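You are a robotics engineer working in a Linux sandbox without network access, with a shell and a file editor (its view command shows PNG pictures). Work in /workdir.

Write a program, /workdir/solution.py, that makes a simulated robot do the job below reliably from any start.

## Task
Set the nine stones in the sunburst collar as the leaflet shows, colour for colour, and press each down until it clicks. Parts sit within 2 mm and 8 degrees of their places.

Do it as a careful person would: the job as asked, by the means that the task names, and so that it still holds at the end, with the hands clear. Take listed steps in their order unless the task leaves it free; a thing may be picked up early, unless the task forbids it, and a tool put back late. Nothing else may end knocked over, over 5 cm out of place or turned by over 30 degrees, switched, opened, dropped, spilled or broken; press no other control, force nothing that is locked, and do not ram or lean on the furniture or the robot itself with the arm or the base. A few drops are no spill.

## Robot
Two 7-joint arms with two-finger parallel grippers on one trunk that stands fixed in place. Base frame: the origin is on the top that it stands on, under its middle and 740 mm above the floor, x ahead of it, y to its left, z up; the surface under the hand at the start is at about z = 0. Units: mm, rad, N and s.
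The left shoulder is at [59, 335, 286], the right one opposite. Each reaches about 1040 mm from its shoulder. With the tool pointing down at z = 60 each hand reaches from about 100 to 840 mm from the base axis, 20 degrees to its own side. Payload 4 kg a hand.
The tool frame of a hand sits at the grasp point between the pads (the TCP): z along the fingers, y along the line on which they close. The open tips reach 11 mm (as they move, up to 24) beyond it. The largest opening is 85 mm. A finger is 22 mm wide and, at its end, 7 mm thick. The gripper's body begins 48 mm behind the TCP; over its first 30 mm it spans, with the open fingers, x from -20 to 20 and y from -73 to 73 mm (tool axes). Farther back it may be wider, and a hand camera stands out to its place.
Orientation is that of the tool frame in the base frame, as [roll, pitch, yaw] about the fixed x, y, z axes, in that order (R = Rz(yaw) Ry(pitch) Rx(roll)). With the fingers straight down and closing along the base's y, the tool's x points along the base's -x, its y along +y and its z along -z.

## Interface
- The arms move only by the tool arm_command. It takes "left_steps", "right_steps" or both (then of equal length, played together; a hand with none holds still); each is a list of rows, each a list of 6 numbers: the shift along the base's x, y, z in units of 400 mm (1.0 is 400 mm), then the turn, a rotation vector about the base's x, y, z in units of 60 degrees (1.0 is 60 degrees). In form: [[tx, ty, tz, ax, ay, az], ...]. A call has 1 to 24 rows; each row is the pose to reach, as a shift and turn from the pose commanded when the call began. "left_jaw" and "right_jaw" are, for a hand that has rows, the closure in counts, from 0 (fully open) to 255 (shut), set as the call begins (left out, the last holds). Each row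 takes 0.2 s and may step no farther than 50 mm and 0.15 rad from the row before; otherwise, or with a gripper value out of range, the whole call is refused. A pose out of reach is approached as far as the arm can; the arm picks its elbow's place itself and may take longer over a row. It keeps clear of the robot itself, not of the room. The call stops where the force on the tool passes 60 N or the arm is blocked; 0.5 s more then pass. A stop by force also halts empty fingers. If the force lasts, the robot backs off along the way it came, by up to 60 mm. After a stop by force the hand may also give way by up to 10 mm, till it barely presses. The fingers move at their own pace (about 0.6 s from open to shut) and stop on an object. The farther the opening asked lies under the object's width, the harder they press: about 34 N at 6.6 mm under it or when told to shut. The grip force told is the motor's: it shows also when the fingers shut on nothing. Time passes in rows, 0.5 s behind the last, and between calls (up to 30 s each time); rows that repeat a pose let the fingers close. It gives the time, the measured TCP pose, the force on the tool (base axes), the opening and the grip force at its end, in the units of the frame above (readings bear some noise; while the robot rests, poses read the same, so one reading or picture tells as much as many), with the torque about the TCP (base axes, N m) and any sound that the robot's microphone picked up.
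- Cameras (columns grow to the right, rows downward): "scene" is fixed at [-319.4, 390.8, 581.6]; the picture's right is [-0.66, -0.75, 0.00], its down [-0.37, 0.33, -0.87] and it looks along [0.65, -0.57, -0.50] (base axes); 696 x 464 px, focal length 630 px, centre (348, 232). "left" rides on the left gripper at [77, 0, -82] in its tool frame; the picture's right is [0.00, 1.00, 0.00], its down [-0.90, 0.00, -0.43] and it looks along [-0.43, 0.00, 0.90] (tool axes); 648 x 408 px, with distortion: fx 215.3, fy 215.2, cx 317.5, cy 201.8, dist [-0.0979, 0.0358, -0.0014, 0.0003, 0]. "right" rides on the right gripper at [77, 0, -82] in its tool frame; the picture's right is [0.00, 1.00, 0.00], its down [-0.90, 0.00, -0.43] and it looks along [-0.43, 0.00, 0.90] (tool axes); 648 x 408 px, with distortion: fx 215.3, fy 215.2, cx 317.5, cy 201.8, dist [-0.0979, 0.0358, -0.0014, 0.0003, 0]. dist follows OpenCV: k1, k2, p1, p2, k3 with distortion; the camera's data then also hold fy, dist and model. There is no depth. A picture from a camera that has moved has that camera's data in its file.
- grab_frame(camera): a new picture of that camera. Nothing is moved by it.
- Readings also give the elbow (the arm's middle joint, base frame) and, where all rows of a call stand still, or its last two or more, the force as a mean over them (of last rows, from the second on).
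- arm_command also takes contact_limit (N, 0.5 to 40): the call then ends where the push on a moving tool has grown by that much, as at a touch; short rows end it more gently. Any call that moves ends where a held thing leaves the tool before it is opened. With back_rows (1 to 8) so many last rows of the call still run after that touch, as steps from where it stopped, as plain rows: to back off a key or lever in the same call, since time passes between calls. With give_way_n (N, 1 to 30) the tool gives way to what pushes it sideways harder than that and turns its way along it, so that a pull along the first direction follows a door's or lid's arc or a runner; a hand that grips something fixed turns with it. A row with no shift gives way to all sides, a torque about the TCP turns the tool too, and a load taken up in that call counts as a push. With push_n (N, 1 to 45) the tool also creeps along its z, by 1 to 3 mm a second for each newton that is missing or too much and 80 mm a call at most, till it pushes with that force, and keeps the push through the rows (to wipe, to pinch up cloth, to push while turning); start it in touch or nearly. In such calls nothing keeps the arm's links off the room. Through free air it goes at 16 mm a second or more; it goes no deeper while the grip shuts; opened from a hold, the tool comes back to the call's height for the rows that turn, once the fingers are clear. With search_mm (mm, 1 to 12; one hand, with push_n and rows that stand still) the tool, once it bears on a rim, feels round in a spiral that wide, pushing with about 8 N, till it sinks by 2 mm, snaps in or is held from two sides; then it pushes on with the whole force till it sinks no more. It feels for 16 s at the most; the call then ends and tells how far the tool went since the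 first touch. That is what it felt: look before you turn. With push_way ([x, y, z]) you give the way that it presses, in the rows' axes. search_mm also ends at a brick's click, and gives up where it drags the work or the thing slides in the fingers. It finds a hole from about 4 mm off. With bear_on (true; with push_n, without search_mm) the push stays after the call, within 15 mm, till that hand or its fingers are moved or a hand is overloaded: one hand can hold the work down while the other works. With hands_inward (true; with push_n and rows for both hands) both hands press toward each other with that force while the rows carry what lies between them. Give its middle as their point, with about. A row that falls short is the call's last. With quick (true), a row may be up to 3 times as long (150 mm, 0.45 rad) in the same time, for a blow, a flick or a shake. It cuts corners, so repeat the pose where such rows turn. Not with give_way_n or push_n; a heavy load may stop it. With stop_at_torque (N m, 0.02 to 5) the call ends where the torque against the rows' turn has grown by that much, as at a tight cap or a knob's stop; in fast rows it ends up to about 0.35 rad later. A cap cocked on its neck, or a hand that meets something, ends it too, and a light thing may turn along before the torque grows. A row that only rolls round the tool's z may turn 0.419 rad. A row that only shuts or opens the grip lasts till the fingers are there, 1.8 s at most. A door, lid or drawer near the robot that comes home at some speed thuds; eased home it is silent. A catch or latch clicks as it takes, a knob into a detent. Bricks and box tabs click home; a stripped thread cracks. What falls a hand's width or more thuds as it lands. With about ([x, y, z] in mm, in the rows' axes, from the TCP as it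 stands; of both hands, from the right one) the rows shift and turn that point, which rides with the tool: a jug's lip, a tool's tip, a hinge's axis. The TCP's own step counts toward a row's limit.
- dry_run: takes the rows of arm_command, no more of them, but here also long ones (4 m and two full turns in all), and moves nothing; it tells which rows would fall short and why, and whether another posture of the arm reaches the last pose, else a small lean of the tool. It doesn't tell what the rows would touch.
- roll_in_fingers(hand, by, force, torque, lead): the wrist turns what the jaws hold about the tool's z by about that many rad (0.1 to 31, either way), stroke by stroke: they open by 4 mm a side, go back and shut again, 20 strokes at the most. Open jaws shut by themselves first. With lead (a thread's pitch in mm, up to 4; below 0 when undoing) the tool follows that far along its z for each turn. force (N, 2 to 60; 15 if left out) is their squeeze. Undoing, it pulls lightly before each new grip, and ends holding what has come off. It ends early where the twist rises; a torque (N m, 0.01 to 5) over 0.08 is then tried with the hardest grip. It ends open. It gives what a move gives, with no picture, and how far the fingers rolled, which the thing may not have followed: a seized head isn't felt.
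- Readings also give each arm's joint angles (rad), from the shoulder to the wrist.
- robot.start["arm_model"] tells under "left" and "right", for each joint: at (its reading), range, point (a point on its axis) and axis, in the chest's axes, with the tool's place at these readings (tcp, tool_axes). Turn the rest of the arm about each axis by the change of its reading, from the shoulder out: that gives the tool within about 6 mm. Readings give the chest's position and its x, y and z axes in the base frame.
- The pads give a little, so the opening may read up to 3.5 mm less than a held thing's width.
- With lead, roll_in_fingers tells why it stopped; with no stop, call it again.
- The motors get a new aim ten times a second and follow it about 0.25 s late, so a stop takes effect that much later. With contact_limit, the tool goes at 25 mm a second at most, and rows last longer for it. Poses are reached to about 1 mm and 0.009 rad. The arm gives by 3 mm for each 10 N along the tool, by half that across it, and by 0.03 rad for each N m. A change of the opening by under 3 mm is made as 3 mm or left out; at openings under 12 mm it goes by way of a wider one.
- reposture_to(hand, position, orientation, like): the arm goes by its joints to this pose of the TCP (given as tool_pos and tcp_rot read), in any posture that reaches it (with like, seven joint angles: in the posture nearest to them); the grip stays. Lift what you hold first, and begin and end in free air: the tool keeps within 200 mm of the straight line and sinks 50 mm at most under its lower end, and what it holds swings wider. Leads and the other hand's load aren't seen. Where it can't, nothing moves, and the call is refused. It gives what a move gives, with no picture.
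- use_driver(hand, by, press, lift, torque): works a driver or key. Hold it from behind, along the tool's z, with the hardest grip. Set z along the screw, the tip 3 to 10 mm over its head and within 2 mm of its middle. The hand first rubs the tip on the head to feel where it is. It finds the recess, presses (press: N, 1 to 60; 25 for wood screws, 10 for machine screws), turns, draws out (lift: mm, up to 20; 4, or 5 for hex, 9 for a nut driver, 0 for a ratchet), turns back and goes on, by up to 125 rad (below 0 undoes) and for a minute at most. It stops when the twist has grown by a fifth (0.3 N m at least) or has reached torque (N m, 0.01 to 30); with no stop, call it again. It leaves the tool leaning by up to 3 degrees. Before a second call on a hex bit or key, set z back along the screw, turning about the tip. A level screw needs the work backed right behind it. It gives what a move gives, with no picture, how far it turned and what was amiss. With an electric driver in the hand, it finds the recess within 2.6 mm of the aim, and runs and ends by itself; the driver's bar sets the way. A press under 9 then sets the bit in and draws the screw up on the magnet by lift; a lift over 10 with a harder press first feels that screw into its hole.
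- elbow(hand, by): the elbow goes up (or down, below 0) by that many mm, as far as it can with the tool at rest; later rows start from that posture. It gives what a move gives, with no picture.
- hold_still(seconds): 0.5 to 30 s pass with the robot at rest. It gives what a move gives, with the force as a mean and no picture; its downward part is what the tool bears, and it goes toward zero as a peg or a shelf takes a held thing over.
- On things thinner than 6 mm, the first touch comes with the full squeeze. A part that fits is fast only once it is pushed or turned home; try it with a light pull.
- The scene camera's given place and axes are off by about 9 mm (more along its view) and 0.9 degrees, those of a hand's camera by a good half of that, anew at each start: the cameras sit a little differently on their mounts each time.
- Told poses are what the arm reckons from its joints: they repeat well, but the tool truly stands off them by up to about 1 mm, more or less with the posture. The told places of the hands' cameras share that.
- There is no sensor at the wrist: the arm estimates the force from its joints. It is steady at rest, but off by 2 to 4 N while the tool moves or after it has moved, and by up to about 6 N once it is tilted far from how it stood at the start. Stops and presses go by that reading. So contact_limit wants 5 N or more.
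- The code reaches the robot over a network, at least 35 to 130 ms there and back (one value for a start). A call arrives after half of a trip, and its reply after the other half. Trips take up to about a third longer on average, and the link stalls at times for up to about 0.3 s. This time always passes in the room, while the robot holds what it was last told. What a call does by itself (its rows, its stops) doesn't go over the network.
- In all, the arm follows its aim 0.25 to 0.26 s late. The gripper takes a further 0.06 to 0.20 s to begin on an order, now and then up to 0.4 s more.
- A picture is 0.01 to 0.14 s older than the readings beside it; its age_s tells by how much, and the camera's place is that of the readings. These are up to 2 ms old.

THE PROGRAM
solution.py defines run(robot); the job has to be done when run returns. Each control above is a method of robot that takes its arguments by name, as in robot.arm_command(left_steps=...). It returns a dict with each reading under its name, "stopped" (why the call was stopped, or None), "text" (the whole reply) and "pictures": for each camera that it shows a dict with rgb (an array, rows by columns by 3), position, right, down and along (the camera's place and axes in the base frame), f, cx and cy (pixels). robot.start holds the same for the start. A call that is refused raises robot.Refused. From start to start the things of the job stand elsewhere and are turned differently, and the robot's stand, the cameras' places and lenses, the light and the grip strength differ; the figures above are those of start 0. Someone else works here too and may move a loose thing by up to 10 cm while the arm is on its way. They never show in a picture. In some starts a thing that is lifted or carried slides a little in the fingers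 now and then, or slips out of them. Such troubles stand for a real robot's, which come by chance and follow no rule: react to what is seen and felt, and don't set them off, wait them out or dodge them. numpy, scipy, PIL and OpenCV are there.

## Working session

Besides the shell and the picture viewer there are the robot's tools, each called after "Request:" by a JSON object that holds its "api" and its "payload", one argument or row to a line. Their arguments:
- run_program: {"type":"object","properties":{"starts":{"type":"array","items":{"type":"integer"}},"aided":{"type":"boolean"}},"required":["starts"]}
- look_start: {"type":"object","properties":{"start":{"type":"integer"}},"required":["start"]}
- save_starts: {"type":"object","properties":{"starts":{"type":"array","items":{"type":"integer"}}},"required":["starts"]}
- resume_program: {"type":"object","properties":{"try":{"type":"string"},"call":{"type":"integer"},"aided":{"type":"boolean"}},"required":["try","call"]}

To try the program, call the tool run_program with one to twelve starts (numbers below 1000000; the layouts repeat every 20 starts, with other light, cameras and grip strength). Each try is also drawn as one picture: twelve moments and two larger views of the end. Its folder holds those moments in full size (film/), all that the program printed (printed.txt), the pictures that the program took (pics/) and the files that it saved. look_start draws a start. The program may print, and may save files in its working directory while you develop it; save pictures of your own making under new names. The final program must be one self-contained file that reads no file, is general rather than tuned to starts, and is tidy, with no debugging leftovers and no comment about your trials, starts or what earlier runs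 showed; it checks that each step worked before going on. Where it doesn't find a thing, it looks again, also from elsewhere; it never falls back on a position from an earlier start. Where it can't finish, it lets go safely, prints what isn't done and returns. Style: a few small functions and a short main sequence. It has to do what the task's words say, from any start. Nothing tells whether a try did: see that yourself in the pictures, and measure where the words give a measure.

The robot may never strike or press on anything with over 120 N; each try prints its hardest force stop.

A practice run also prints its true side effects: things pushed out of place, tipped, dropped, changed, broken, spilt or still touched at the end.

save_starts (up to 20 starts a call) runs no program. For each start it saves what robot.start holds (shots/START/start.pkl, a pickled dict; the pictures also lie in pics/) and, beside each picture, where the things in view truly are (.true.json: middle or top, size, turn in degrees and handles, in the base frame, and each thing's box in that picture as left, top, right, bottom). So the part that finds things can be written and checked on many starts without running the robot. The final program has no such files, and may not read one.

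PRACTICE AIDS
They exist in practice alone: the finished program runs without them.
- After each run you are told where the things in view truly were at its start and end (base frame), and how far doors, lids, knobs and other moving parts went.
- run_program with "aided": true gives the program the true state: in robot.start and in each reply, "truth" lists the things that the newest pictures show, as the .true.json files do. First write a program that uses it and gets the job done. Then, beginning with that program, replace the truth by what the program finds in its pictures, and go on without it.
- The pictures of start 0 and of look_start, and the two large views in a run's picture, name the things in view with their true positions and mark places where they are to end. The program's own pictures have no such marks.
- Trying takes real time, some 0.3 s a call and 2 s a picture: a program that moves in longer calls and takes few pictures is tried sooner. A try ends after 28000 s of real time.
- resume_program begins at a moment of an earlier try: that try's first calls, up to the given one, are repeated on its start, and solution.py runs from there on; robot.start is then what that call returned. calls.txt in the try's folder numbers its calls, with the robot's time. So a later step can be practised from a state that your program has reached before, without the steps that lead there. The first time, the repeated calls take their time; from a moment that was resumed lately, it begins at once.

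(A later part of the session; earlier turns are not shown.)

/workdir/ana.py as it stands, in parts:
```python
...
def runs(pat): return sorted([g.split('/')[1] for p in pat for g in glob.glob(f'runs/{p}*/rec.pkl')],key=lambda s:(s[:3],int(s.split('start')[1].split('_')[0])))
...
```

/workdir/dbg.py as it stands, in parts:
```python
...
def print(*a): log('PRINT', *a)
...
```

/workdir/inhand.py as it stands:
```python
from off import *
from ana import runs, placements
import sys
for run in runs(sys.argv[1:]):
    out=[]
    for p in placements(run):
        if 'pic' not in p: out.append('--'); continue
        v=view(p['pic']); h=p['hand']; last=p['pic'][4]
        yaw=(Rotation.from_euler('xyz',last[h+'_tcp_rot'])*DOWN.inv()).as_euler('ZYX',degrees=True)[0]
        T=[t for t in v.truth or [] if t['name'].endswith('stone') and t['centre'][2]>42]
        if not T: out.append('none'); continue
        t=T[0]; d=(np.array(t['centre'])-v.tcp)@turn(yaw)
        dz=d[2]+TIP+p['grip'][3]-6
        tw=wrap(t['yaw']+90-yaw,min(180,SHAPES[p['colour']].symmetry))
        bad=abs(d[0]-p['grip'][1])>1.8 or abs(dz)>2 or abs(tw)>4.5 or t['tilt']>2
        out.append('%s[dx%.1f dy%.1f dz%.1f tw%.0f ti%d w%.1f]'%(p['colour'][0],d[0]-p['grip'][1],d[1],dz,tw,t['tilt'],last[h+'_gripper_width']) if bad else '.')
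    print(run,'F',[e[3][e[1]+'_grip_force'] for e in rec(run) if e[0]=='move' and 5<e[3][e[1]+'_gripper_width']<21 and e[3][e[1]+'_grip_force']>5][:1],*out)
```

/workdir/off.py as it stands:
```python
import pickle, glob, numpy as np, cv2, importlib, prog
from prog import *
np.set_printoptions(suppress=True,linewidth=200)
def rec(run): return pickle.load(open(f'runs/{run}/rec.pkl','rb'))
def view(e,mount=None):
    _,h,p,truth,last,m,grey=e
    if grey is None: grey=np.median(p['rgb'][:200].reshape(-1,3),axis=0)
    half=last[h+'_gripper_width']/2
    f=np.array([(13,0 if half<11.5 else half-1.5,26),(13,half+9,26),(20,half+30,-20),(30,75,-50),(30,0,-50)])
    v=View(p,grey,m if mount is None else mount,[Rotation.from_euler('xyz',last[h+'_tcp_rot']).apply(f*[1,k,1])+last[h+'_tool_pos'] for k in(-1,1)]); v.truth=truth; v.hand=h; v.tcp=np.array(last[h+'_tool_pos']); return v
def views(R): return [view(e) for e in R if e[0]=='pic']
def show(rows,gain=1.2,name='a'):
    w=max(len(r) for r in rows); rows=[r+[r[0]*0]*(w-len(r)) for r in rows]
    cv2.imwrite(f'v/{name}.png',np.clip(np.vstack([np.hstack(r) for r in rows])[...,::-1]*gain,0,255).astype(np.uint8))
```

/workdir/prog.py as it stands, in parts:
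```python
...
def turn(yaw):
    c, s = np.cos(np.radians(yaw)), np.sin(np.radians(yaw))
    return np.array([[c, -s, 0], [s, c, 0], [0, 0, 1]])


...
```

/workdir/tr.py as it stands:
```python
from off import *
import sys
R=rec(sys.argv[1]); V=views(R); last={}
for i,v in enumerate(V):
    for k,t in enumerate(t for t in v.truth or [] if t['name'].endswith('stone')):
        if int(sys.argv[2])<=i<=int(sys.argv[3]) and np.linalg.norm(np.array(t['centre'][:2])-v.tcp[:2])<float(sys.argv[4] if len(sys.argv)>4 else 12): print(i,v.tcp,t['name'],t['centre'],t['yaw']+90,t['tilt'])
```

Request:
{"api": "run_program", "payload": {
  "starts": [34,35,36,37,38,39,41,43,44,45,49,52],
  "aided": true
}}

```text
start 34: the program ran to its end; ended at 350 s after 239 calls; force stops 0; side effects: none; picture: runs/016_start34/film.png
truly, at the start (base frame, mm): round stone middle [306.0, 186.0, 10.0], turned -80.0 degrees; square stone middle [332.0, -211.0, 10.0], turned -116.0 degrees; square stone middle [226.0, 126.0, 10.0], turned -23.0 degrees; square stone middle [232.0, -212.0, 10.0], turned -80.0 degrees; drop stone middle [232.0, -163.0, 10.0], turned -105.0 degrees; drop stone middle [237.0, 196.0, 10.0], turned -57.0 degrees; drop stone middle [282.0, -160.0, 10.0], turned -61.0 degrees; drop stone middle [283.0, -210.0, 10.0], turned -65.0 degrees; drop stone middle [196.0, 167.0, 10.0], turned -32.0 degrees; spare stone middle [266.0, 156.0, 10.0], turned -68.0 degrees; collar leaflet middle [586.0, 63.0, 133.0], turned -84.0 degrees; stone tray middle [251.0, 176.0, 5.0], turned -53.0 degrees; sunburst collar middle [311.0, -5.0, 27.0], turned -90.0 degrees; spare stone middle [334.0, -160.0, 10.0], turned -69.0 degrees; stone tray middle [281.0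, -187.0, 5.0], turned -89.0 degrees; spare bead middle [365.0, -331.0, 11.0], turned -90.0 degrees
truly, at the end (base frame, mm): round stone middle [345.0, -5.0, 33.0], turned -89.0 degrees; square stone middle [327.0, -34.0, 33.0], turned -89.0 degrees; square stone middle [311.0, -5.0, 33.0], turned 0.0 degrees; square stone middle [327.0, 23.0, 33.0], turned -90.0 degrees; drop stone middle [284.0, -6.0, 33.0], turned -90.0 degrees; drop stone middle [296.0, -42.0, 33.0], turned -88.0 degrees; drop stone middle [327.0, -66.0, 33.0], turned -90.0 degrees; drop stone middle [296.0, 31.0, 33.0], turned -90.0 degrees; drop stone middle [326.0, 55.0, 33.0], turned -89.0 degrees; charm bar middle [310.0, -492.0, 94.0], turned -90.0 degrees; sunburst collar middle [311.0, -5.0, 27.0], turned -90.0 degrees; barrel bead middle [265.0, -379.0, 10.0], turned -90.0 degrees; spare bead middle [315.0, -379.0, 10.0], turned -90.0 degrees; spare stone middle [334.0, -160.0, 10.0], turned -69.0 degrees; spare stone middle [266.0, 156.0, 10.0], turned -68.0 degrees; collar leaflet middle [586.0, 63.0, 133.0], turned -84.0 degrees

start 35: the program ran to its end; ended at 428 s after 309 calls; force stops 0; side effects: none; picture: runs/016_start35/film.png
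truly, at the start (base frame, mm): round stone middle [322.0, 140.0, 10.0], turned -115.0 degrees; square stone middle [354.0, -213.0, 10.0], turned -114.0 degrees; square stone middle [222.0, 136.0, 10.0], turned -58.0 degrees; square stone middle [254.0, -218.0, 10.0], turned -78.0 degrees; drop stone middle [253.0, -169.0, 10.0], turned -103.0 degrees; drop stone middle [272.0, 187.0, 10.0], turned -92.0 degrees; drop stone middle [302.0, -164.0, 10.0], turned -59.0 degrees; drop stone middle [305.0, -214.0, 10.0], turned -63.0 degrees; drop stone middle [221.0, 187.0, 10.0], turned -67.0 degrees; collar leaflet middle [571.0, -35.0, 133.0], turned -100.0 degrees; spare stone middle [354.0, -161.0, 10.0], turned -67.0 degrees; sunburst collar middle [311.0, -5.0, 27.0], turned -90.0 degrees; stone tray middle [303.0, -190.0, 5.0], turned -87.0 degrees; spare bead middle [365.0, -331.0, 11.0], turned -90.0 degrees; ribbed bead middle [315.0, -331.0, 8.0], turned -90.0 degrees; ring bead middle [365.0, -379.0, 8.0], turned -90.0 degrees
truly, at the end (base frame, mm): round stone middle [345.0, -6.0, 33.0], turned -121.0 degrees; square stone middle [327.0, 23.0, 33.0], turned -90.0 degrees; square stone middle [311.0, -6.0, 33.0], turned -90.0 degrees; square stone middle [285.0, -246.0, 10.0], turned -73.0 degrees; drop stone middle [285.0, -5.0, 33.0], turned -90.0 degrees; drop stone middle [296.0, -42.0, 33.0], turned -89.0 degrees; drop stone middle [326.0, -66.0, 33.0], turned -90.0 degrees; drop stone middle [296.0, 31.0, 33.0], turned -91.0 degrees; drop stone middle [327.0, 54.0, 33.0], turned -92.0 degrees; charm bar middle [310.0, -492.0, 94.0], turned -90.0 degrees; sunburst collar middle [311.0, -6.0, 27.0], turned -90.0 degrees; collar leaflet middle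 [571.0, -35.0, 133.0], turned -100.0 degrees; barrel bead middle [265.0, -379.0, 10.0], turned -90.0 degrees; spare stone middle [273.0, 138.0, 10.0], turned -103.0 degrees; loop nut middle [265.0, -601.0, 17.0], turned -65.0 degrees; spare bead middle [315.0, -379.0, 10.0], turned -90.0 degrees

start 36: the program ran to its end; ended at 339 s after 237 calls; force stops 0; side effects: none; picture: runs/016_start36/film.png
truly, at the start (base frame, mm): round stone middle [322.0, 143.0, 10.0], turned -122.0 degrees; square stone middle [374.0, -201.0, 10.0], turned -114.0 degrees; square stone middle [223.0, 152.0, 10.0], turned -65.0 degrees; square stone middle [274.0, -207.0, 10.0], turned -77.0 degrees; drop stone middle [272.0, -158.0, 10.0], turned -102.0 degrees; drop stone middle [278.0, 197.0, 10.0], turned -99.0 degrees; drop stone middle [322.0, -153.0, 10.0], turned -58.0 degrees; drop stone middle [325.0, -203.0, 10.0], turned -63.0 degrees; drop stone middle [228.0, 203.0, 10.0], turned -74.0 degrees; collar leaflet middle [533.0, -15.0, 133.0], turned -91.0 degrees; spare stone middle [374.0, -150.0, 10.0], turned -67.0 degrees; stone tray middle [323.0, -179.0, 5.0], turned -87.0 degrees; sunburst collar middle [311.0, -5.0, 27.0], turned -90.0 degrees; spare bead middle [365.0, -331.0, 11.0], turned -90.0 degrees; ribbed bead middle [315.0, -331.0, 8.0], turned -90.0 degrees; ring bead middle [365.0, -379.0, 8.0], turned -90.0 degrees
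truly, at the end (base frame, mm): round stone middle [346.0, -5.0, 33.0], turned -120.0 degrees; square stone middle [327.0, -34.0, 33.0], turned -89.0 degrees; square stone middle [312.0, -5.0, 33.0], turned -91.0 degrees; square stone middle [327.0, 24.0, 33.0], turned -89.0 degrees; drop stone middle [285.0, -5.0, 33.0], turned -90.0 degrees; drop stone middle [296.0, -42.0, 33.0], turned -90.0 degrees; drop stone middle [327.0, -65.0, 33.0], turned -90.0 degrees; drop stone middle [296.0, 32.0, 33.0], turned -92.0 degrees; drop stone middle [327.0, 55.0, 33.0], turned -91.0 degrees; charm bar middle [310.0, -492.0, 94.0], turned -90.0 degrees; sunburst collar middle [312.0, -5.0, 27.0], turned -90.0 degrees; collar leaflet middle [533.0, -15.0, 133.0], turned -91.0 degrees; barrel bead middle [265.0, -379.0, 10.0], turned -90.0 degrees; loop nut middle [265.0, -601.0, 17.0], turned -65.0 degrees; spare stone middle [375.0, -151.0, 10.0], turned -67.0 degrees; spare stone middle [272.0, 148.0, 10.0], turned -110.0 degrees

start 37: the program ran to its end; ended at 372 s after 255 calls; force stops 0; side effects: none; picture: runs/016_start37/film.png
truly, at the start (base frame, mm): round stone middle [254.0, 178.0, 10.0], turned -98.0 degrees; square stone middle [384.0, -231.0, 10.0], turned -119.0 degrees; square stone middle [159.0, 144.0, 10.0], turned -40.0 degrees; square stone middle [284.0, -228.0, 10.0], turned -83.0 degrees; drop stone middle [287.0, -179.0, 10.0], turned -108.0 degrees; drop stone middle [191.0, 208.0, 10.0], turned -74.0 degrees; drop stone middle [336.0, -178.0, 10.0], turned -63.0 degrees; drop stone middle [335.0, -228.0, 10.0], turned -68.0 degrees; drop stone middle [143.0, 193.0, 10.0], turned -50.0 degrees; spare stone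 middle [389.0, -180.0, 10.0], turned -72.0 degrees; stone tray middle [335.0, -204.0, 5.0], turned -92.0 degrees; collar leaflet middle [574.0, 59.0, 133.0], turned -101.0 degrees; sunburst collar middle [311.0, -5.0, 27.0], turned -90.0 degrees; spare bead middle [365.0, -331.0, 11.0], turned -90.0 degrees; ribbed bead middle [315.0, -331.0, 8.0], turned -90.0 degrees; ring bead middle [365.0, -379.0, 8.0], turned -90.0 degrees
truly, at the end (base frame, mm): round stone middle [345.0, -6.0, 33.0], turned -90.0 degrees; square stone middle [326.0, -34.0, 33.0], turned -90.0 degrees; square stone middle [311.0, -6.0, 33.0], turned 0.0 degrees; square stone middle [326.0, 23.0, 33.0], turned -89.0 degrees; drop stone middle [284.0, -6.0, 33.0], turned -88.0 degrees; drop stone middle [296.0, -43.0, 33.0], turned -88.0 degrees; drop stone middle [326.0, -66.0, 33.0], turned -91.0 degrees; drop stone middle [295.0, 31.0, 33.0], turned -91.0 degrees; drop stone middle [326.0, 54.0, 33.0], turned -90.0 degrees; charm bar middle [310.0, -492.0, 94.0], turned -90.0 degrees; sunburst collar middle [311.0, -6.0, 27.0], turned -90.0 degrees; barrel bead middle [265.0, -379.0, 10.0], turned -90.0 degrees; collar leaflet middle [574.0, 59.0, 133.0], turned -101.0 degrees; spare bead middle [315.0, -379.0, 10.0], turned -90.0 degrees; drum bead middle [265.0, -331.0, 12.0], turned -90.0 degrees; ring bead middle [365.0, -379.0, 8.0], turned -90.0 degrees

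start 38: the program ran to its end; ended at 331 s after 236 calls; force stops 0; side effects: none; picture: runs/016_start38/film.png
truly, at the start (base frame, mm): round stone middle [388.0, 174.0, 10.0], turned -122.0 degrees; square stone middle [286.0, -217.0, 10.0], turned -111.0 degrees; square stone middle [289.0, 183.0, 10.0], turned -65.0 degrees; square stone middle [187.0, -228.0, 10.0], turned -75.0 degrees; drop stone middle [183.0, -179.0, 10.0], turned -100.0 degrees; drop stone middle [344.0, 228.0, 10.0], turned -99.0 degrees; drop stone middle [232.0, -171.0, 10.0], turned -56.0 degrees; drop stone middle [237.0, -221.0, 10.0], turned -60.0 degrees; drop stone middle [294.0, 234.0, 10.0], turned -74.0 degrees; collar leaflet middle [584.0, 53.0, 133.0], turned -88.0 degrees; sunburst collar middle [311.0, -5.0, 27.0], turned -90.0 degrees; stone tray middle [341.0, 203.0, 5.0], turned -95.0 degrees; spare stone middle [338.0, 179.0, 10.0], turned -110.0 degrees; spare stone middle [284.0, -166.0, 10.0], turned -64.0 degrees; stone tray middle [234.0, -198.0, 5.0], turned -84.0 degrees; spare bead middle [365.0, -331.0, 11.0], turned -90.0 degrees
truly, at the end (base frame, mm): round stone middle [345.0, -6.0, 33.0], turned -119.0 degrees; square stone middle [326.0, 23.0, 33.0], turned -90.0 degrees; square stone middle [311.0, -6.0, 33.0], turned -89.0 degrees; square stone middle [326.0, -34.0, 33.0], turned 0.0 degrees; drop stone middle [284.0, -6.0, 33.0], turned -89.0 degrees; drop stone middle [296.0, -42.0, 33.0], turned -88.0 degrees; drop stone middle [326.0, -66.0, 33.0], turned -90.0 degrees; drop stone middle [295.0, 31.0, 33.0], turned -90.0 degrees; drop stone middle [326.0, 54.0, 33.0], turned -90.0 degrees; charm bar middle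 [310.0, -492.0, 94.0], turned -90.0 degrees; sunburst collar middle [311.0, -6.0, 27.0], turned -90.0 degrees; barrel bead middle [265.0, -379.0, 10.0], turned -90.0 degrees; loop nut middle [265.0, -601.0, 17.0], turned -65.0 degrees; spare bead middle [315.0, -379.0, 10.0], turned -90.0 degrees; collar leaflet middle [584.0, 53.0, 133.0], turned -88.0 degrees; barrel bead middle [315.0, -601.0, 10.0], turned -90.0 degrees

start 39: the program ran to its end; ended at 325 s after 231 calls; force stops 0; side effects: none; picture: runs/016_start39/film.png
truly, at the start (base frame, mm): round stone middle [312.0, 175.0, 10.0], turned -127.0 degrees; square stone middle [368.0, -236.0, 10.0], turned -124.0 degrees; square stone middle [213.0, 193.0, 10.0], turned -70.0 degrees; square stone middle [269.0, -224.0, 10.0], turned -87.0 degrees; drop stone middle [276.0, -175.0, 10.0], turned -113.0 degrees; drop stone middle [272.0, 233.0, 10.0], turned -104.0 degrees; drop stone middle [325.0, -179.0, 10.0], turned -68.0 degrees; drop stone middle [320.0, -229.0, 10.0], turned -73.0 degrees; drop stone middle [223.0, 243.0, 10.0], turned -79.0 degrees; collar leaflet middle [585.0, 79.0, 133.0], turned -102.0 degrees; sunburst collar middle [311.0, -5.0, 27.0], turned -90.0 degrees; spare stone middle [377.0, -185.0, 10.0], turned -77.0 degrees; stone tray middle [322.0, -205.0, 5.0], turned -97.0 degrees; stone tray middle [267.0, 208.0, 5.0], turned -100.0 degrees; spare stone middle [262.0, 184.0, 10.0], turned -115.0 degrees; spare bead middle [365.0, -331.0, 11.0], turned -90.0 degrees
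truly, at the end (base frame, mm): round stone middle [345.0, -5.0, 33.0], turned -91.0 degrees; square stone middle [327.0, -34.0, 33.0], turned -89.0 degrees; square stone middle [311.0, -5.0, 33.0], turned -90.0 degrees; square stone middle [327.0, 23.0, 33.0], turned -91.0 degrees; drop stone middle [284.0, -5.0, 33.0], turned -89.0 degrees; drop stone middle [296.0, -42.0, 33.0], turned -90.0 degrees; drop stone middle [327.0, -66.0, 33.0], turned -90.0 degrees; drop stone middle [296.0, 31.0, 33.0], turned -88.0 degrees; drop stone middle [327.0, 55.0, 33.0], turned -91.0 degrees; charm bar middle [310.0, -492.0, 94.0], turned -90.0 degrees; sunburst collar middle [311.0, -5.0, 27.0], turned -90.0 degrees; barrel bead middle [265.0, -379.0, 10.0], turned -90.0 degrees; loop nut middle [265.0, -601.0, 17.0], turned -65.0 degrees; spare bead middle [315.0, -379.0, 10.0], turned -90.0 degrees; collar leaflet middle [585.0, 79.0, 133.0], turned -102.0 degrees; drum bead middle [265.0, -331.0, 12.0], turned -90.0 degrees

start 41: the program ran to its end; ended at 321 s after 224 calls; force stops 0; side effects: none; picture: runs/016_start41/film.png
truly, at the start (base frame, mm): round stone middle [271.0, 194.0, 10.0], turned -127.0 degrees; square stone middle [235.0, -169.0, 10.0], turned -129.0 degrees; square stone middle [173.0, 211.0, 10.0], turned -70.0 degrees; square stone middle [137.0, -149.0, 10.0], turned -93.0 degrees; drop stone middle [148.0, -101.0, 10.0], turned -118.0 degrees; drop stone middle [232.0, 251.0, 10.0], turned -104.0 degrees; drop stone middle [197.0, -108.0, 10.0], turned -73.0 degrees; drop stone middle [187.0, -158.0, 10.0], turned -78.0 degrees; drop stone middle [183.0, 261.0, 10.0], turned -79.0 degrees; collar leaflet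 middle [521.0, 37.0, 133.0], turned -94.0 degrees; sunburst collar middle [261.0, 45.0, 27.0], turned -90.0 degrees; spare stone middle [248.0, -119.0, 10.0], turned -82.0 degrees; stone tray middle [191.0, -134.0, 5.0], turned -102.0 degrees; spare bead middle [315.0, -281.0, 11.0], turned -90.0 degrees; spare stone middle [222.0, 202.0, 10.0], turned -115.0 degrees; ribbed bead middle [265.0, -281.0, 8.0], turned -90.0 degrees
truly, at the end (base frame, mm): round stone middle [295.0, 45.0, 33.0], turned -120.0 degrees; square stone middle [276.0, 16.0, 33.0], turned -88.0 degrees; square stone middle [261.0, 44.0, 33.0], turned -90.0 degrees; square stone middle [276.0, 73.0, 33.0], turned -89.0 degrees; drop stone middle [234.0, 44.0, 33.0], turned -89.0 degrees; drop stone middle [246.0, 7.0, 33.0], turned -88.0 degrees; drop stone middle [277.0, -16.0, 33.0], turned -91.0 degrees; drop stone middle [245.0, 81.0, 33.0], turned -90.0 degrees; drop stone middle [275.0, 105.0, 33.0], turned -87.0 degrees; charm bar middle [260.0, -442.0, 94.0], turned -90.0 degrees; sunburst collar middle [261.0, 44.0, 27.0], turned -89.0 degrees; collar leaflet middle [521.0, 37.0, 133.0], turned -94.0 degrees; barrel bead middle [265.0, -551.0, 10.0], turned -90.0 degrees; spare stone middle [248.0, -119.0, 10.0], turned -82.0 degrees; bead tray middle [265.0, -575.0, 5.0], turned -90.0 degrees; charm leaflet middle [509.0, -440.0, 133.0], turned -90.0 degrees

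start 43: the program ran to its end; ended at 416 s after 305 calls; force stops 0; side effects: none; picture: runs/016_start43/film.png
truly, at the start (base frame, mm): round stone middle [360.0, 166.0, 10.0], turned -108.0 degrees; square stone middle [405.0, -231.0, 10.0], turned -116.0 degrees; square stone middle [262.0, 149.0, 10.0], turned -50.0 degrees; square stone middle [305.0, -233.0, 10.0], turned -80.0 degrees; drop stone middle [305.0, -183.0, 10.0], turned -105.0 degrees; drop stone middle [304.0, 206.0, 10.0], turned -84.0 degrees; drop stone middle [355.0, -180.0, 10.0], turned -61.0 degrees; drop stone middle [356.0, -230.0, 10.0], turned -65.0 degrees; drop stone middle [254.0, 199.0, 10.0], turned -60.0 degrees; collar leaflet middle [590.0, 90.0, 133.0], turned -99.0 degrees; spare stone middle [407.0, -180.0, 10.0], turned -69.0 degrees; stone tray middle [355.0, -207.0, 5.0], turned -89.0 degrees; sunburst collar middle [311.0, -5.0, 27.0], turned -90.0 degrees; spare stone middle [311.0, 157.0, 10.0], turned -95.0 degrees; stone tray middle [307.0, 182.0, 5.0], turned -80.0 degrees; spare bead middle [365.0, -331.0, 11.0], turned -90.0 degrees
truly, at the end (base frame, mm): round stone middle [345.0, -6.0, 33.0], turned -89.0 degrees; square stone middle [327.0, -34.0, 33.0], turned -91.0 degrees; square stone middle [311.0, -5.0, 33.0], turned -90.0 degrees; square stone middle [327.0, 23.0, 33.0], turned -90.0 degrees; drop stone middle [327.0, 55.0, 33.0], turned -92.0 degrees; drop stone middle [296.0, 31.0, 33.0], turned -90.0 degrees; drop stone middle [285.0, -5.0, 33.0], turned -93.0 degrees; drop stone middle [296.0, -42.0, 33.0], turned -91.0 degrees; drop stone middle [326.0, -66.0, 33.0], turned -91.0 degrees; sunburst collar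 middle [311.0, -5.0, 27.0], turned -90.0 degrees; spare stone middle [311.0, 156.0, 10.0], turned -97.0 degrees; collar leaflet middle [590.0, 90.0, 133.0], turned -99.0 degrees; stone tray middle [307.0, 182.0, 5.0], turned -80.0 degrees; spare stone middle [408.0, -182.0, 10.0], turned -69.0 degrees; polishing cloth middle [209.0, 653.0, 16.0], its own corners [[124.0, 687.0, 1.0], [104.0, 605.0, 2.0], [274.0, 655.0, 1.0], [245.0, 778.0, 1.0]], 32% lying open; stone tray middle [356.0, -209.0, 5.0], turned -89.0 degrees

start 44: the program ran to its end; ended at 330 s after 245 calls; force stops 0; side effects: none; picture: runs/016_start44/film.png
truly, at the start (base frame, mm): round stone middle [324.0, 127.0, 10.0], turned -118.0 degrees; square stone middle [297.0, -265.0, 10.0], turned -111.0 degrees; square stone middle [224.0, 128.0, 10.0], turned -60.0 degrees; square stone middle [198.0, -276.0, 10.0], turned -74.0 degrees; drop stone middle [194.0, -227.0, 10.0], turned -99.0 degrees; drop stone middle [276.0, 177.0, 10.0], turned -94.0 degrees; drop stone middle [243.0, -219.0, 10.0], turned -55.0 degrees; drop stone middle [249.0, -269.0, 10.0], turned -60.0 degrees; drop stone middle [226.0, 179.0, 10.0], turned -70.0 degrees; collar leaflet middle [521.0, 60.0, 133.0], turned -91.0 degrees; spare stone middle [274.0, 127.0, 10.0], turned -105.0 degrees; stone tray middle [275.0, 152.0, 5.0], turned -90.0 degrees; spare stone middle [295.0, -213.0, 10.0], turned -64.0 degrees; sunburst collar middle [261.0, -55.0, 27.0], turned -90.0 degrees; stone tray middle [245.0, -245.0, 5.0], turned -84.0 degrees; spare bead middle [315.0, -381.0, 11.0], turned -90.0 degrees
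truly, at the end (base frame, mm): round stone middle [295.0, -56.0, 33.0], turned -123.0 degrees; square stone middle [276.0, -84.0, 33.0], turned -89.0 degrees; square stone middle [261.0, -56.0, 33.0], turned -89.0 degrees; square stone middle [276.0, -27.0, 33.0], turned 1.0 degrees; drop stone middle [276.0, -116.0, 33.0], turned -90.0 degrees; drop stone middle [246.0, -93.0, 33.0], turned -89.0 degrees; drop stone middle [234.0, -56.0, 33.0], turned -90.0 degrees; drop stone middle [245.0, -19.0, 33.0], turned -91.0 degrees; drop stone middle [275.0, 4.0, 33.0], turned -88.0 degrees; charm bar middle [260.0, -542.0, 94.0], turned -90.0 degrees; sunburst collar middle [261.0, -56.0, 27.0], turned -90.0 degrees; collar leaflet middle [521.0, 60.0, 133.0], turned -91.0 degrees; spare bead middle [265.0, -429.0, 10.0], turned -90.0 degrees; barrel bead middle [215.0, -429.0, 10.0], turned -90.0 degrees; ring bead middle [315.0, -429.0, 8.0], turned -90.0 degrees; spare stone middle [274.0, 128.0, 10.0], turned -105.0 degrees

start 45: the program ran to its end; ended at 319 s after 227 calls; force stops 0; side effects: none; picture: runs/016_start45/film.png
truly, at the start (base frame, mm): round stone middle [283.0, 169.0, 10.0], turned -107.0 degrees; square stone middle [412.0, -201.0, 10.0], turned -113.0 degrees; square stone middle [185.0, 151.0, 10.0], turned -50.0 degrees; square stone middle [313.0, -208.0, 10.0], turned -77.0 degrees; drop stone middle [311.0, -158.0, 10.0], turned -102.0 degrees; drop stone middle [227.0, 210.0, 10.0], turned -84.0 degrees; drop stone middle [360.0, -153.0, 10.0], turned -58.0 degrees; drop stone middle [363.0, -203.0, 10.0], turned -62.0 degrees; drop stone middle [177.0, 202.0, 10.0], turned -59.0 degrees; spare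 stone middle [412.0, -150.0, 10.0], turned -66.0 degrees; collar leaflet middle [604.0, 41.0, 133.0], turned -90.0 degrees; stone tray middle [361.0, -179.0, 5.0], turned -86.0 degrees; sunburst collar middle [311.0, -5.0, 27.0], turned -90.0 degrees; spare bead middle [365.0, -331.0, 11.0], turned -90.0 degrees; ribbed bead middle [315.0, -331.0, 8.0], turned -90.0 degrees; spare stone middle [234.0, 160.0, 10.0], turned -95.0 degrees
truly, at the end (base frame, mm): round stone middle [344.0, -5.0, 33.0], turned -122.0 degrees; square stone middle [326.0, -34.0, 33.0], turned -90.0 degrees; square stone middle [310.0, -5.0, 33.0], turned -90.0 degrees; square stone middle [326.0, 23.0, 33.0], turned -91.0 degrees; drop stone middle [284.0, -5.0, 33.0], turned -90.0 degrees; drop stone middle [295.0, -42.0, 33.0], turned -92.0 degrees; drop stone middle [326.0, -65.0, 33.0], turned -89.0 degrees; drop stone middle [295.0, 32.0, 33.0], turned -90.0 degrees; drop stone middle [326.0, 55.0, 33.0], turned -92.0 degrees; charm bar middle [310.0, -492.0, 94.0], turned -90.0 degrees; sunburst collar middle [311.0, -5.0, 27.0], turned -90.0 degrees; barrel bead middle [265.0, -379.0, 10.0], turned -90.0 degrees; spare bead middle [315.0, -379.0, 10.0], turned -90.0 degrees; loop nut middle [265.0, -601.0, 17.0], turned -65.0 degrees; spare stone middle [413.0, -151.0, 10.0], turned -66.0 degrees; barrel bead middle [315.0, -601.0, 10.0], turned -90.0 degrees

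start 49: the program ran to its end; ended at 358 s after 249 calls; force stops 0; side effects: none; picture: runs/016_start49/film.png
truly, at the start (base frame, mm): round stone middle [295.0, 123.0, 10.0], turned -142.0 degrees; square stone middle [249.0, -249.0, 10.0], turned -120.0 degrees; square stone middle [204.0, 165.0, 10.0], turned -85.0 degrees; square stone middle [149.0, -244.0, 10.0], turned -84.0 degrees; drop stone middle [153.0, -195.0, 10.0], turned -109.0 degrees; drop stone middle [271.0, 189.0, 10.0], turned -119.0 degrees; drop stone middle [202.0, -195.0, 10.0], turned -64.0 degrees; drop stone middle [200.0, -245.0, 10.0], turned -69.0 degrees; drop stone middle [226.0, 211.0, 10.0], turned -94.0 degrees; collar leaflet middle [511.0, -75.0, 133.0], turned -94.0 degrees; sunburst collar middle [261.0, -55.0, 27.0], turned -90.0 degrees; spare stone middle [254.0, -198.0, 10.0], turned -73.0 degrees; spare stone middle [249.0, 144.0, 10.0], turned -130.0 degrees; stone tray middle [260.0, 167.0, 5.0], turned -115.0 degrees; spare bead middle [315.0, -381.0, 11.0], turned -90.0 degrees; stone tray middle [200.0, -221.0, 5.0], turned -93.0 degrees
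truly, at the end (base frame, mm): round stone middle [295.0, -55.0, 33.0], turned -151.0 degrees; square stone middle [276.0, -83.0, 33.0], turned -91.0 degrees; square stone middle [261.0, -55.0, 33.0], turned -91.0 degrees; square stone middle [276.0, -26.0, 33.0], turned -2.0 degrees; drop stone middle [276.0, 5.0, 33.0], turned -89.0 degrees; drop stone middle [246.0, -18.0, 33.0], turned -89.0 degrees; drop stone middle [234.0, -55.0, 33.0], turned -92.0 degrees; drop stone middle [246.0, -92.0, 33.0], turned -91.0 degrees; drop stone middle [276.0, -115.0, 33.0], turned -90.0 degrees; sunburst collar middle [261.0, -55.0, 27.0], turned -90.0 degrees; collar leaflet middle [511.0, -75.0, 133.0], turned -94.0 degrees; spare stone middle [249.0, 144.0, 10.0], turned -130.0 degrees; polishing cloth middle [159.0, 603.0, 16.0], its own corners [[74.0, 637.0, 1.0], [54.0, 555.0, 2.0], [224.0, 605.0, 1.0], [195.0, 728.0, 1.0]], 32% lying open; stone tray middle [260.0, 167.0, 5.0], turned -115.0 degrees; spare stone middle [255.0, -199.0, 10.0], turned -73.0 degrees; stone tray middle [200.0, -222.0, 5.0], turned -93.0 degrees

start 52: the program ran to its end; ended at 345 s after 242 calls; force stops 0; side effects: none; picture: runs/016_start52/film.png
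truly, at the start (base frame, mm): round stone middle [213.0, 143.0, 10.0], turned -89.0 degrees; square stone middle [291.0, -279.0, 10.0], turned -120.0 degrees; square stone middle [124.0, 97.0, 10.0], turned -32.0 degrees; square stone middle [191.0, -273.0, 10.0], turned -84.0 degrees; drop stone middle [195.0, -224.0, 10.0], turned -109.0 degrees; drop stone middle [146.0, 165.0, 10.0], turned -66.0 degrees; drop stone middle [245.0, -225.0, 10.0], turned -65.0 degrees; drop stone middle [242.0, -275.0, 10.0], turned -69.0 degrees; drop stone middle [101.0, 142.0, 10.0], turned -42.0 degrees; collar leaflet middle [475.0, -62.0, 133.0], turned -86.0 degrees; spare stone middle [297.0, -228.0, 10.0], turned -73.0 degrees; sunburst collar middle [211.0, -55.0, 27.0], turned -90.0 degrees; stone tray middle [242.0, -251.0, 5.0], turned -93.0 degrees; spare stone middle [168.0, 120.0, 10.0], turned -77.0 degrees; spare bead middle [265.0, -381.0, 11.0], turned -90.0 degrees; stone tray middle [157.0, 142.0, 5.0], turned -62.0 degrees
truly, at the end (base frame, mm): round stone middle [245.0, -56.0, 33.0], turned -91.0 degrees; square stone middle [226.0, -84.0, 33.0], turned -90.0 degrees; square stone middle [211.0, -55.0, 33.0], turned -1.0 degrees; square stone middle [226.0, -27.0, 33.0], turned 0.0 degrees; drop stone middle [184.0, -55.0, 33.0], turned -88.0 degrees; drop stone middle [195.0, -92.0, 33.0], turned -91.0 degrees; drop stone middle [225.0, -116.0, 33.0], turned -92.0 degrees; drop stone middle [196.0, -18.0, 33.0], turned -90.0 degrees; drop stone middle [227.0, 5.0, 33.0], turned -90.0 degrees; collar leaflet middle [475.0, -62.0, 133.0], turned -86.0 degrees; charm bar middle [210.0, -542.0, 94.0], turned -90.0 degrees; sunburst collar middle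 [211.0, -55.0, 27.0], turned -91.0 degrees; charm leaflet middle [459.0, -540.0, 133.0], turned -90.0 degrees; ring bead middle [265.0, -429.0, 8.0], turned -90.0 degrees; spare bead middle [215.0, -429.0, 10.0], turned -90.0 degrees; spare bead middle [265.0, -381.0, 11.0], turned -90.0 degrees
```

```bash
cd /workdir; python ana.py 016 | cut -c1-330; python inhand.py 016
```

```text
Traceback (most recent call last):
  File "/workdir/ana.py", line 18, in <module>
    P=placements(run); L=open(f'runs/{run}/log.txt').read()
  File "/workdir/ana.py", line 10, in placements
    if e[0]=='fit_collar': cur['collar']=e[2]; cur['pic']=pic
                           ~~~^^^^^^^^^^
TypeError: 'NoneType' object does not support item assignment
Traceback (most recent call last):
  File "/workdir/inhand.py", line 6, in <module>
    for p in placements(run):
             ~~~~~~~~~~^^^^^
  File "/workdir/ana.py", line 10, in placements
    if e[0]=='fit_collar': cur['collar']=e[2]; cur['pic']=pic
                           ~~~^^^^^^^^^^
TypeError: 'NoneType' object does not support item assignment
```

```bash
cd /workdir; sed -i "s/        if e\[0\]=='fit_collar': cur/        if cur and e[0]=='fit_collar' and not cur.get('done'): cur/" ana.py; python ana.py 016 | cut -c1-330; python inhand.py 016; grep -c "FORCED" runs/016_start35/log.txt; grep -B8 -m2 "PRINT" runs/016_start35/log.txt | cut -c1-190
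```

```text
016_start34 r4.5(-3.4|-4.5*) w4.4(-2.8|-4.0*) b4.3(-3.1|-4.3*) b4.6(-2.9|-4.4*) p4.4(-3.2|-4.4*) p4.5(-2.9|-4.2*) t4.2(-2.9|-4.3*) t4.1(-3.0|-4.2*) t4.5(-2.9|-3.9*)
016_start35 r4.1(-3.0|-4.1*) w5.1(-1.0,-1.1,-2.8|-4.6*) b4.5(-3.5|-4.3*) p4.3(-2.9|-4.1*) p3.7(-3.2|-3.3,4.6*) t4.7(-3.2|-4.1*) t4.7(-3.3|-4.5*) t4.3(-2.5|-3.4,3.8*)
      PRINT Setback: the black stone has moved
      PRINT Setback: something is under the fingers
      PRINT Setback: something is under the fingers
      PRINT Setback: something is under the fingers
      PRINT Setback: something is under the fingers
      PRINT Setback: something is under the fingers
      PRINT Setback: something is under the fingers
      PRINT Not done: the black stone at (15.3, -28.5) of the collar.
016_start36 r5.0(-2.9|-4.1*) w4.8(-3.0|-4.9*) b4.0(-3.0|-4.3*) b5.0(-3.7|-5.4*) p4.4(-3.1|-4.8*) p4.4(-3.2|-4.5*) t4.3(-2.9|-4.5*) t4.5(-3.1|-4.8*) t4.5(-2.1,-2.1,-0.9,-2.4|-4.0,3.7*)
016_start37 r4.4(-3.3|-4.6*) w4.2(-3.1|-4.4*) b4.0(-3.3|-3.3,4.1*) b3.9(-3.0|-4.3*) p4.2(-2.3|-4.5*) p4.4(-3.5|-4.5*) t4.7(-3.0|-4.9*) t4.5(-0.8,-0.9,-1.4,-3.1|-4.8*) t3.9(-2.5|-4.2*)
016_start38 r4.9(-2.7|-5.0*) w4.8(-3.1|-5.0*) b4.6(-3.3|-4.8*) b5.0(-3.3|-5.3*) p3.9(-2.8|-4.1*) p4.3(-2.5|-4.4*) t4.5(-2.8|-4.7*) t4.9(-2.9|-5.0*) t4.7(-2.9|-4.7*)
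      PRINT Setback: the black stone has moved
016_start39 r4.8(-3.1|-4.3*) w4.4(-3.5|-4.6*) b4.6(-3.2|-5.0*) b3.8(-3.1|-4.2*) p4.1(-3.0|-4.6*) p4.0(-3.0|-4.1*) t4.2(-3.3|-4.4*) t3.1(-3.0|-2.9,4.8*) t4.5(-3.0|-4.9*)
016_start41 r4.4(-2.8|-4.8*) w5.0(-3.0|-5.1*) b4.1(-3.0|-4.5*) b4.3(-2.7|-4.4*) p4.7(-3.1|-5.2*) p4.9(-3.0|-5.2*) t4.8(-3.3|-4.9*) t4.1(-3.1|-4.3*) t4.3(-2.9|-4.4*)
016_start43 r4.4(-3.3|-4.3*) w4.4(-3.0|-4.7*) b4.6(-3.2|-4.7*) b4.5(-2.4|-4.6*) p4.7(-0.8,-0.7,-1.1,-1.4,-0.7,-0.7,-0.9,-0.5,-1.6,-0.8|-25.7) p3.4(-3.0|-3.0,4.8*) p2.8(-2.7|-2.8,5.5*) t4.7(-3.1|-4.9*) t4.3(-3.2|-4.5*) t4.3(-3.1|-4.7*)
      PRINT Setback: the red stone has moved
      PRINT Setback: the purple stone doesn't find its seat
016_start44 r4.5(-3.1|-4.4*) w4.6(-2.8|-4.5*) b4.8(-3.1|-5.1*) b4.3(-3.2|-4.5*) p4.3(-3.4|-4.5*) p5.0(-2.6|-4.6,3.5*) t4.2(-3.3|-3.4,4.1*) t4.2(-2.4|-3.8,3.9*) t4.5(-3.2|-4.8*)
      PRINT Setback: the teal stone isn't where it was seen
016_start45 r4.6(-3.0|-4.1*) w5.0(-2.4|-5.2*) b4.1(-2.9|-4.3*) b4.5(-2.9|-4.5*) p3.7(-2.7|-4.0*) p4.4(-3.1|-4.6*) t4.7(-3.4|-5.1*) t4.2(-2.6|-4.3*) t4.7(-3.0|-4.8*)
016_start49 r4.1(-2.5|-4.1*) w4.4(-4.0|-4.0,3.9*) b4.5(-3.5|-4.8*) b4.1(-2.9|-4.4*) p4.4(-2.7|-4.6*) p4.8(-3.1|-5.1*) t4.2(-3.4|-4.7*) t4.7(-2.7|-5.0*) t4.4(-2.9|-4.4*)
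016_start52 r4.8(-1.8,-1.6,-1.9,0.5,-2.2|-5.0*) w4.4(-3.0|-4.6*) b4.4(-3.4|-4.9*) b4.5(-3.4|-5.1*) p4.7(-2.9|-5.3*) p4.1(-3.1|-4.1*) t5.1(-2.2|-5.1,3.2*) t4.6(-3.4|-5.1*) t4.0(-3.4|-4.4*)
016_start34 F [42.7] . . . . . . . . .
016_start35 F [43.5] . . . . . . . t[dx1.5 dy0.0 dz0.8 tw-6 ti0 w15.7]
016_start36 F [31.2] . . . . . . . . t[dx0.8 dy0.1 dz-0.9 tw-8 ti0 w15.5]
016_start37 F [26.6] . w[dx-1.9 dy-0.0 dz0.9 tw0 ti0 w13.9] . . . . . . .
016_start38 F [26.9] r[dx2.0 dy-0.9 dz-0.1 tw0 ti1 w19.6] . . . . . t[dx1.9 dy-1.1 dz-0.2 tw-1 ti1 w15.6] . .
016_start39 F [25.9] . . . . . . . . .
016_start41 F [23.5] . . . . . . . . .
016_start43 F [30.8] . . . . p[dx-0.6 dy-0.6 dz-0.3 tw-9 ti1 w15.6] . . . . .
016_start44 F [31.8] . . . . . . . t[dx-0.4 dy-1.0 dz0.7 tw-6 ti1 w15.6] .
016_start45 F [37.3] . . . . . . . . .
016_start49 F [25.9] . . b[dx-2.3 dy0.5 dz0.5 tw-1 ti0 w13.9] . . . . . .
016_start52 F [26.1] . . . . . . . . .
0
# approach (left (black [253.77 -218.26 4.00 15.28]) 15.28) -> ((black [253.89 -217.76 4.00 12.86]) 12.86 view20)
102 l t 149.8 [254.3, -218.2, 45.0] yaw 13.0 w 26.7 0.2 F [0.4, 0.7, 1.0]  
103 l t 153.5 [254.2, -218.6, 27.7] yaw 13.0 w 26.7 0.1 F [1.3, 0.4, 2.1] 7  TOUCH row 16 
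# fit_stone (view20 (black [253.89 -217.76 3.40 12.86])) -> ((black [254.23 -217.70 3.40 13.50]) 57.02)
104 l t 154.4 [253.9, -218.0, 32.2] yaw 12.9 w 26.7 0.0 F [1.1, 0.4, 0.1]  
105 pic 21
# fit_stone (view21 (black [254.23 -217.70 3.40 13.50])) -> ((black [258.35 -219.10 3.40 12.85]) 3.38)
# pick SETBACK the black stone has moved
PRINT Setback: the black stone has moved
--
# survey (left 80 180) -> ((purple [303.72 -210.74 4.00 62.86]) (teal [253.53 -170.15 4.00 -15.18]) (teal [296.35 -165.55 4.00 -122.53]) (spare [353.29 -162.79 4.00 0.000]) (black [282.01 -2
129 l t 182.1 [282.7, -232.2, 77.8] yaw 20.7 w 26.7 0.0 F [0.5, 1.2, 1.3]  174
130 pic 26
# fit_stone (view26 (black [281.73 -231.85 4.00 0.000]) True) -> ((black [281.30 -231.71 4.00 18.82]) 50.91)
# approach (left (black [282.01 -231.92 4.00 20.46]) 20.46) -> ((black [281.30 -231.71 4.00 18.82]) 18.82 view26)
132 l t 183.4 [281.3, -231.4, 44.2] yaw 18.7 w 26.7 0.0 F [0.7, 0.6, 0.1]  
133 l t 186.7 [282.0, -232.5, 32.4] yaw 18.7 w 26.7 0.0 F [1.0, 1.5, 2.4] 7  TOUCH row 13 
# pick SETBACK something is under the fingers
PRINT Setback: something is under the fingers
```

```bash
cd /workdir; grep -E "^# approach .left .black|TOUCH.*|PRINT" runs/016_start35/log.txt | grep -B2 "something" | grep -v PRINT | cut -c1-130; python tr.py 016_start35 20 50 15 | grep square | cut -c1-100 | head -12; python - <<'E'
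from off import *
V=views(rec('016_start35'))
show([[cv2.resize(V[i].rgb[90:300,190:450],None,fx=2,fy=2) for i in ids] for ids in ((20,26,28),(30,32,34))])
E
```

```text
# approach (left (black [282.01 -231.92 4.00 20.46]) 20.46) -> ((black [281.30 -231.71 4.00 18.82]) 18.82 view26)
133 l t 186.7 [282.0, -232.5, 32.4] yaw 18.7 w 26.7 0.0 F [1.0, 1.5, 2.4] 7  TOUCH row 13 
# approach (left (black [283.18 -233.88 4.00 19.48]) 19.48) -> ((black [281.98 -234.48 4.00 16.22]) 16.22 view28)
143 l t 196.7 [282.2, -234.9, 32.3] yaw 16.4 w 26.7 0.0 F [1.9, 0.9, 3.0] 7  TOUCH row 14 
# approach (left (black [282.60 -237.66 4.00 21.68]) -68.32) -> ((black [283.41 -236.45 4.00 18.68]) 198.68 view31)
157 l t 216.6 [284.2, -237.4, 32.3] yaw -161.5 w 26.5 0.0 F [1.2, 0.5, 2.8] 7  TOUCH row 14 
# approach (left (black [283.24 -240.20 4.00 18.41]) -71.59) -> ((black [283.28 -239.28 4.00 20.02]) 20.02 view36)
177 l t 242.9 [283.3, -239.8, 32.2] yaw 20.0 w 26.5 0.0 F [1.1, 0.2, 1.4] 7  TOUCH row 14 
# approach (left (black [284.12 -242.24 4.00 21.94]) 201.94) -> ((black [284.69 -241.55 4.00 19.41]) 199.41 view38)
188 l t 258.4 [284.5, -241.9, 32.3] yaw -160.7 w 27.5 0.5 F [1.4, -0.1, 1.9] 7  TOUCH row 14 
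# approach (left (black [284.74 -243.31 4.00 22.43]) 22.43) -> ((black [283.97 -242.10 4.00 20.11]) 20.11 view40)
199 l t 273.8 [284.9, -242.6, 32.2] yaw 20.3 w 26.5 0.0 F [0.9, 1.3, 1.7] 7  TOUCH row 13 
20 [ 253.6 -217.7   77.8] square stone [254.0, -218.0, 10.0] 12.0 0
22 [ 357.8 -215.3   77.5] square stone [354.0, -213.0, 10.0] -24.0 0
23 [ 353.3 -212.3   32.1] square stone [354.0, -213.0, 10.0] -24.0 0
24 [351.7  23.8  78.7] square stone [353.0, 24.0, 57.0] 0.0 0
26 [ 282.7 -232.2   77.8] square stone [282.0, -231.0, 10.0] 15.0 0
28 [ 283.9 -233.3   78.1] square stone [283.0, -234.0, 10.0] 15.0 0
30 [ 281.7 -238.    77.4] square stone [283.0, -237.0, 10.0] 16.0 0
31 [ 283.2 -237.2   77.9] square stone [283.0, -237.0, 10.0] 16.0 0
33 [ 282.9 -241.1   77.5] square stone [284.0, -239.0, 10.0] 16.0 0
34 [ 284.1 -239.4   77.8] square stone [284.0, -239.0, 10.0] 16.0 0
35 [ 283.8 -238.3   77.8] square stone [284.0, -239.0, 10.0] 16.0 0
36 [ 283.3 -239.2   78.7] square stone [284.0, -239.0, 10.0] 16.0 0
```

View /workdir/v/a.png

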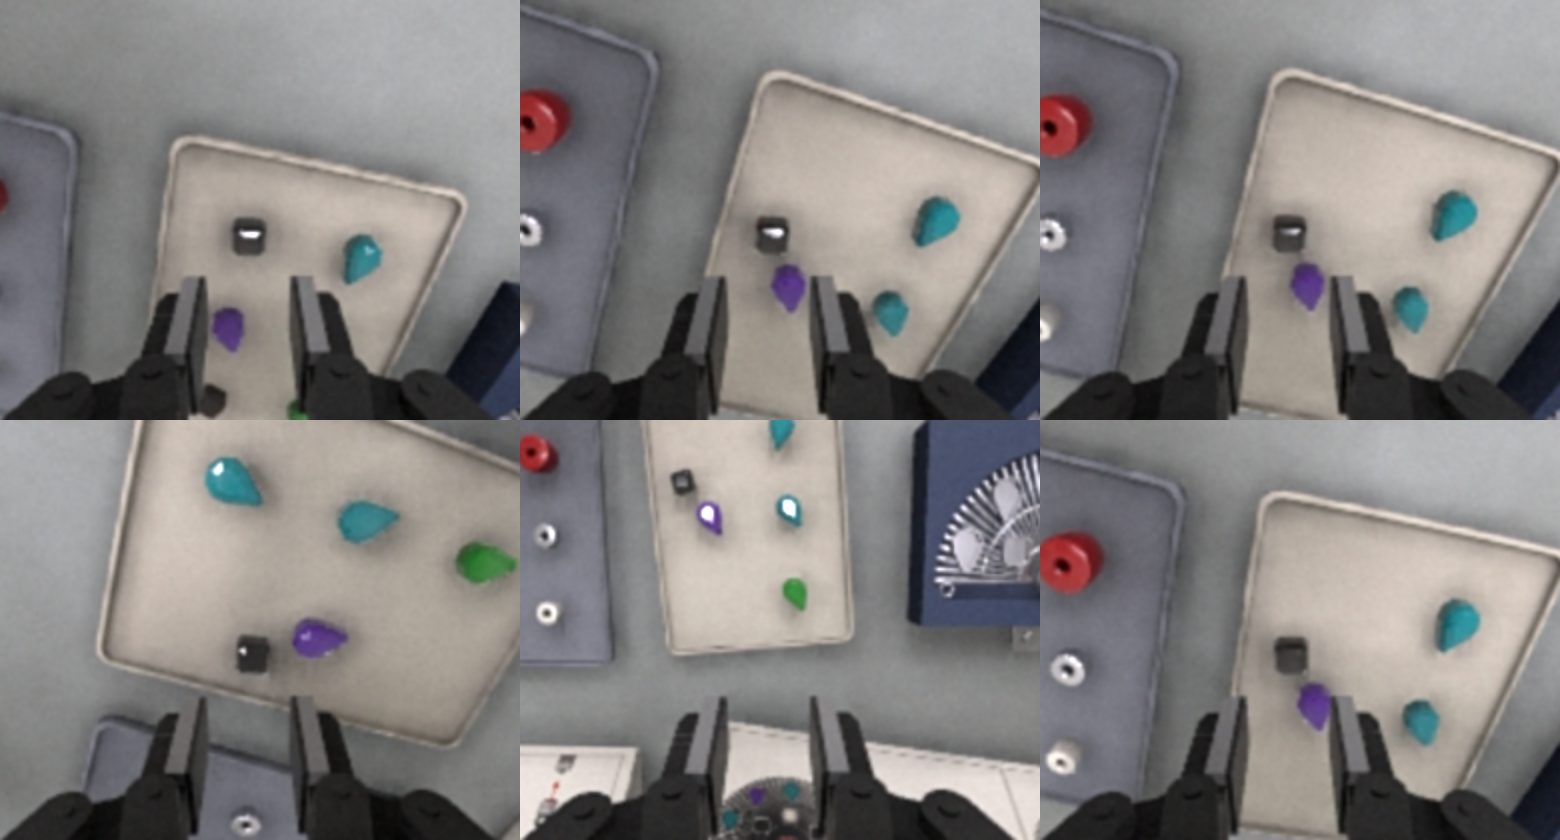

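```bash
cd /workdir; cat > moves.py <<'E'
from off import *
from ana import runs
import sys
for run in runs(sys.argv[1:]):
    V=views(rec(run)); known={}
    for i,(a,b) in enumerate(zip(V,V[1:])):
        if b.tcp[2]>45 or not a.truth: continue
        near=lambda v,p,r:[t for t in v.truth if t['name'].endswith('stone') and t['centre'][2]<20 and np.linalg.norm(np.array(t['centre'][:2])-p[:2])<r]
        s=near(a,b.tcp,6)
        if s and not near(b,b.tcp,6):
            old=[t['centre'][:2] for v in V[:i+1] for t in near(v,b.tcp,300)]
            for v in V[i+1:i+9]:
                new=[t for t in near(v,b.tcp,130) if t['name']==s[0]['name'] and min(np.linalg.norm(np.array(old)-t['centre'][:2],axis=1))>5]
                tr=[t for t in v.truth if t['name']=='stone tray' and np.linalg.norm(np.array(t['centre'][:2])-b.tcp[:2])<130]
                if new and tr:
                    n=new[0]; loc=(np.array(n['centre'])-tr[0]['centre'])@turn(tr[0]['yaw'])
                    d=sorted(np.linalg.norm(np.array(t['centre'])-n['centre']) for t in near(v,b.tcp,200))
                    print(run,i,n['name'],s[0]['centre'],s[0]['yaw'],'->',n['centre'],n['yaw'],'in tray',loc[:2].round(0),tr[0]['size'],'nearest %.0f'%d[1] if len(d)>1 else ''); break
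            else: print(run,i,'?',s[0]['name'],s[0]['centre'])
E
python moves.py 012 013 014 016; grep -h "PRINT" runs/014_start27/log.txt runs/014_start33/log.txt | grep moved; grep -B3 "has moved" runs/01[46]*/log.txt | grep fit_stone | sed -E 's/.*start([0-9]+).*view([0-9]+)/\1 \2/' | cut -c1-120
```

```text
013_start1 55 drop stone [183.0, 262.0, 10.0] -79.0 -> [279.0, 235.0, 10.0] -80.0 in tray [-16.  50.] [125.0, 175.0, 9.0] nearest 65
014_start26 27 drop stone [305.0, 239.0, 10.0] -80.0 -> [359.0, 217.0, 10.0] -80.0 in tray [10. 48.] [125.0, 175.0, 9.0] nearest 51
016_start35 20 square stone [254.0, -218.0, 10.0] -78.0 -> [282.0, -231.0, 10.0] -75.0 in tray [ 40. -23.] [125.0, 175.0, 9.0] nearest 29
016_start38 20 square stone [187.0, -228.0, 10.0] -75.0 -> [206.0, -205.0, 10.0] -77.0 in tray [  4. -29.] [125.0, 175.0, 9.0] nearest 35
016_start43 14 round stone [360.0, 166.0, 10.0] -108.0 -> [324.0, 187.0, 10.0] -106.0 in tray [-2. 18.] [125.0, 175.0, 9.0] nearest 28
PRINT Setback: the black stone has moved
PRINT Setback: the black stone has moved
PRINT Setback: the red stone has moved
PRINT Setback: the black stone has moved
26 28 (purple [305.48 239.28 3.30 9.82])) -> ((purple [308.41 237.91 3.30 -1.02]) 2.85)
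27 27 (black [288.90 -274.54 3.30 44.82])) -> ((black [287.38 -273.11 3.30 -41.69]) 13.44)
27 30 (black [289.14 -275.01 3.20 44.98])) -> ((black [291.39 -274.40 3.20 -44.43]) 17.57)
33 13 (red [311.80 264.82 3.30 14.58])) -> ((red [312.65 266.87 3.30 -6.69]) 12.00)
33 29 (black [201.80 -154.76 3.10 -24.40])) -> ((black [200.03 -153.54 3.10 -27.94]) 18.98)
35 21 (black [254.23 -217.70 3.40 13.50])) -> ((black [258.35 -219.10 3.40 12.85]) 3.38)
38 21 (black [188.18 -228.14 3.20 17.47])) -> ((black [189.09 -227.36 3.20 26.13]) 3.35)
43 15 (red [360.35 164.84 3.20 7.71])) -> ((red [361.48 170.32 3.20 -10.64]) 6.62)
```

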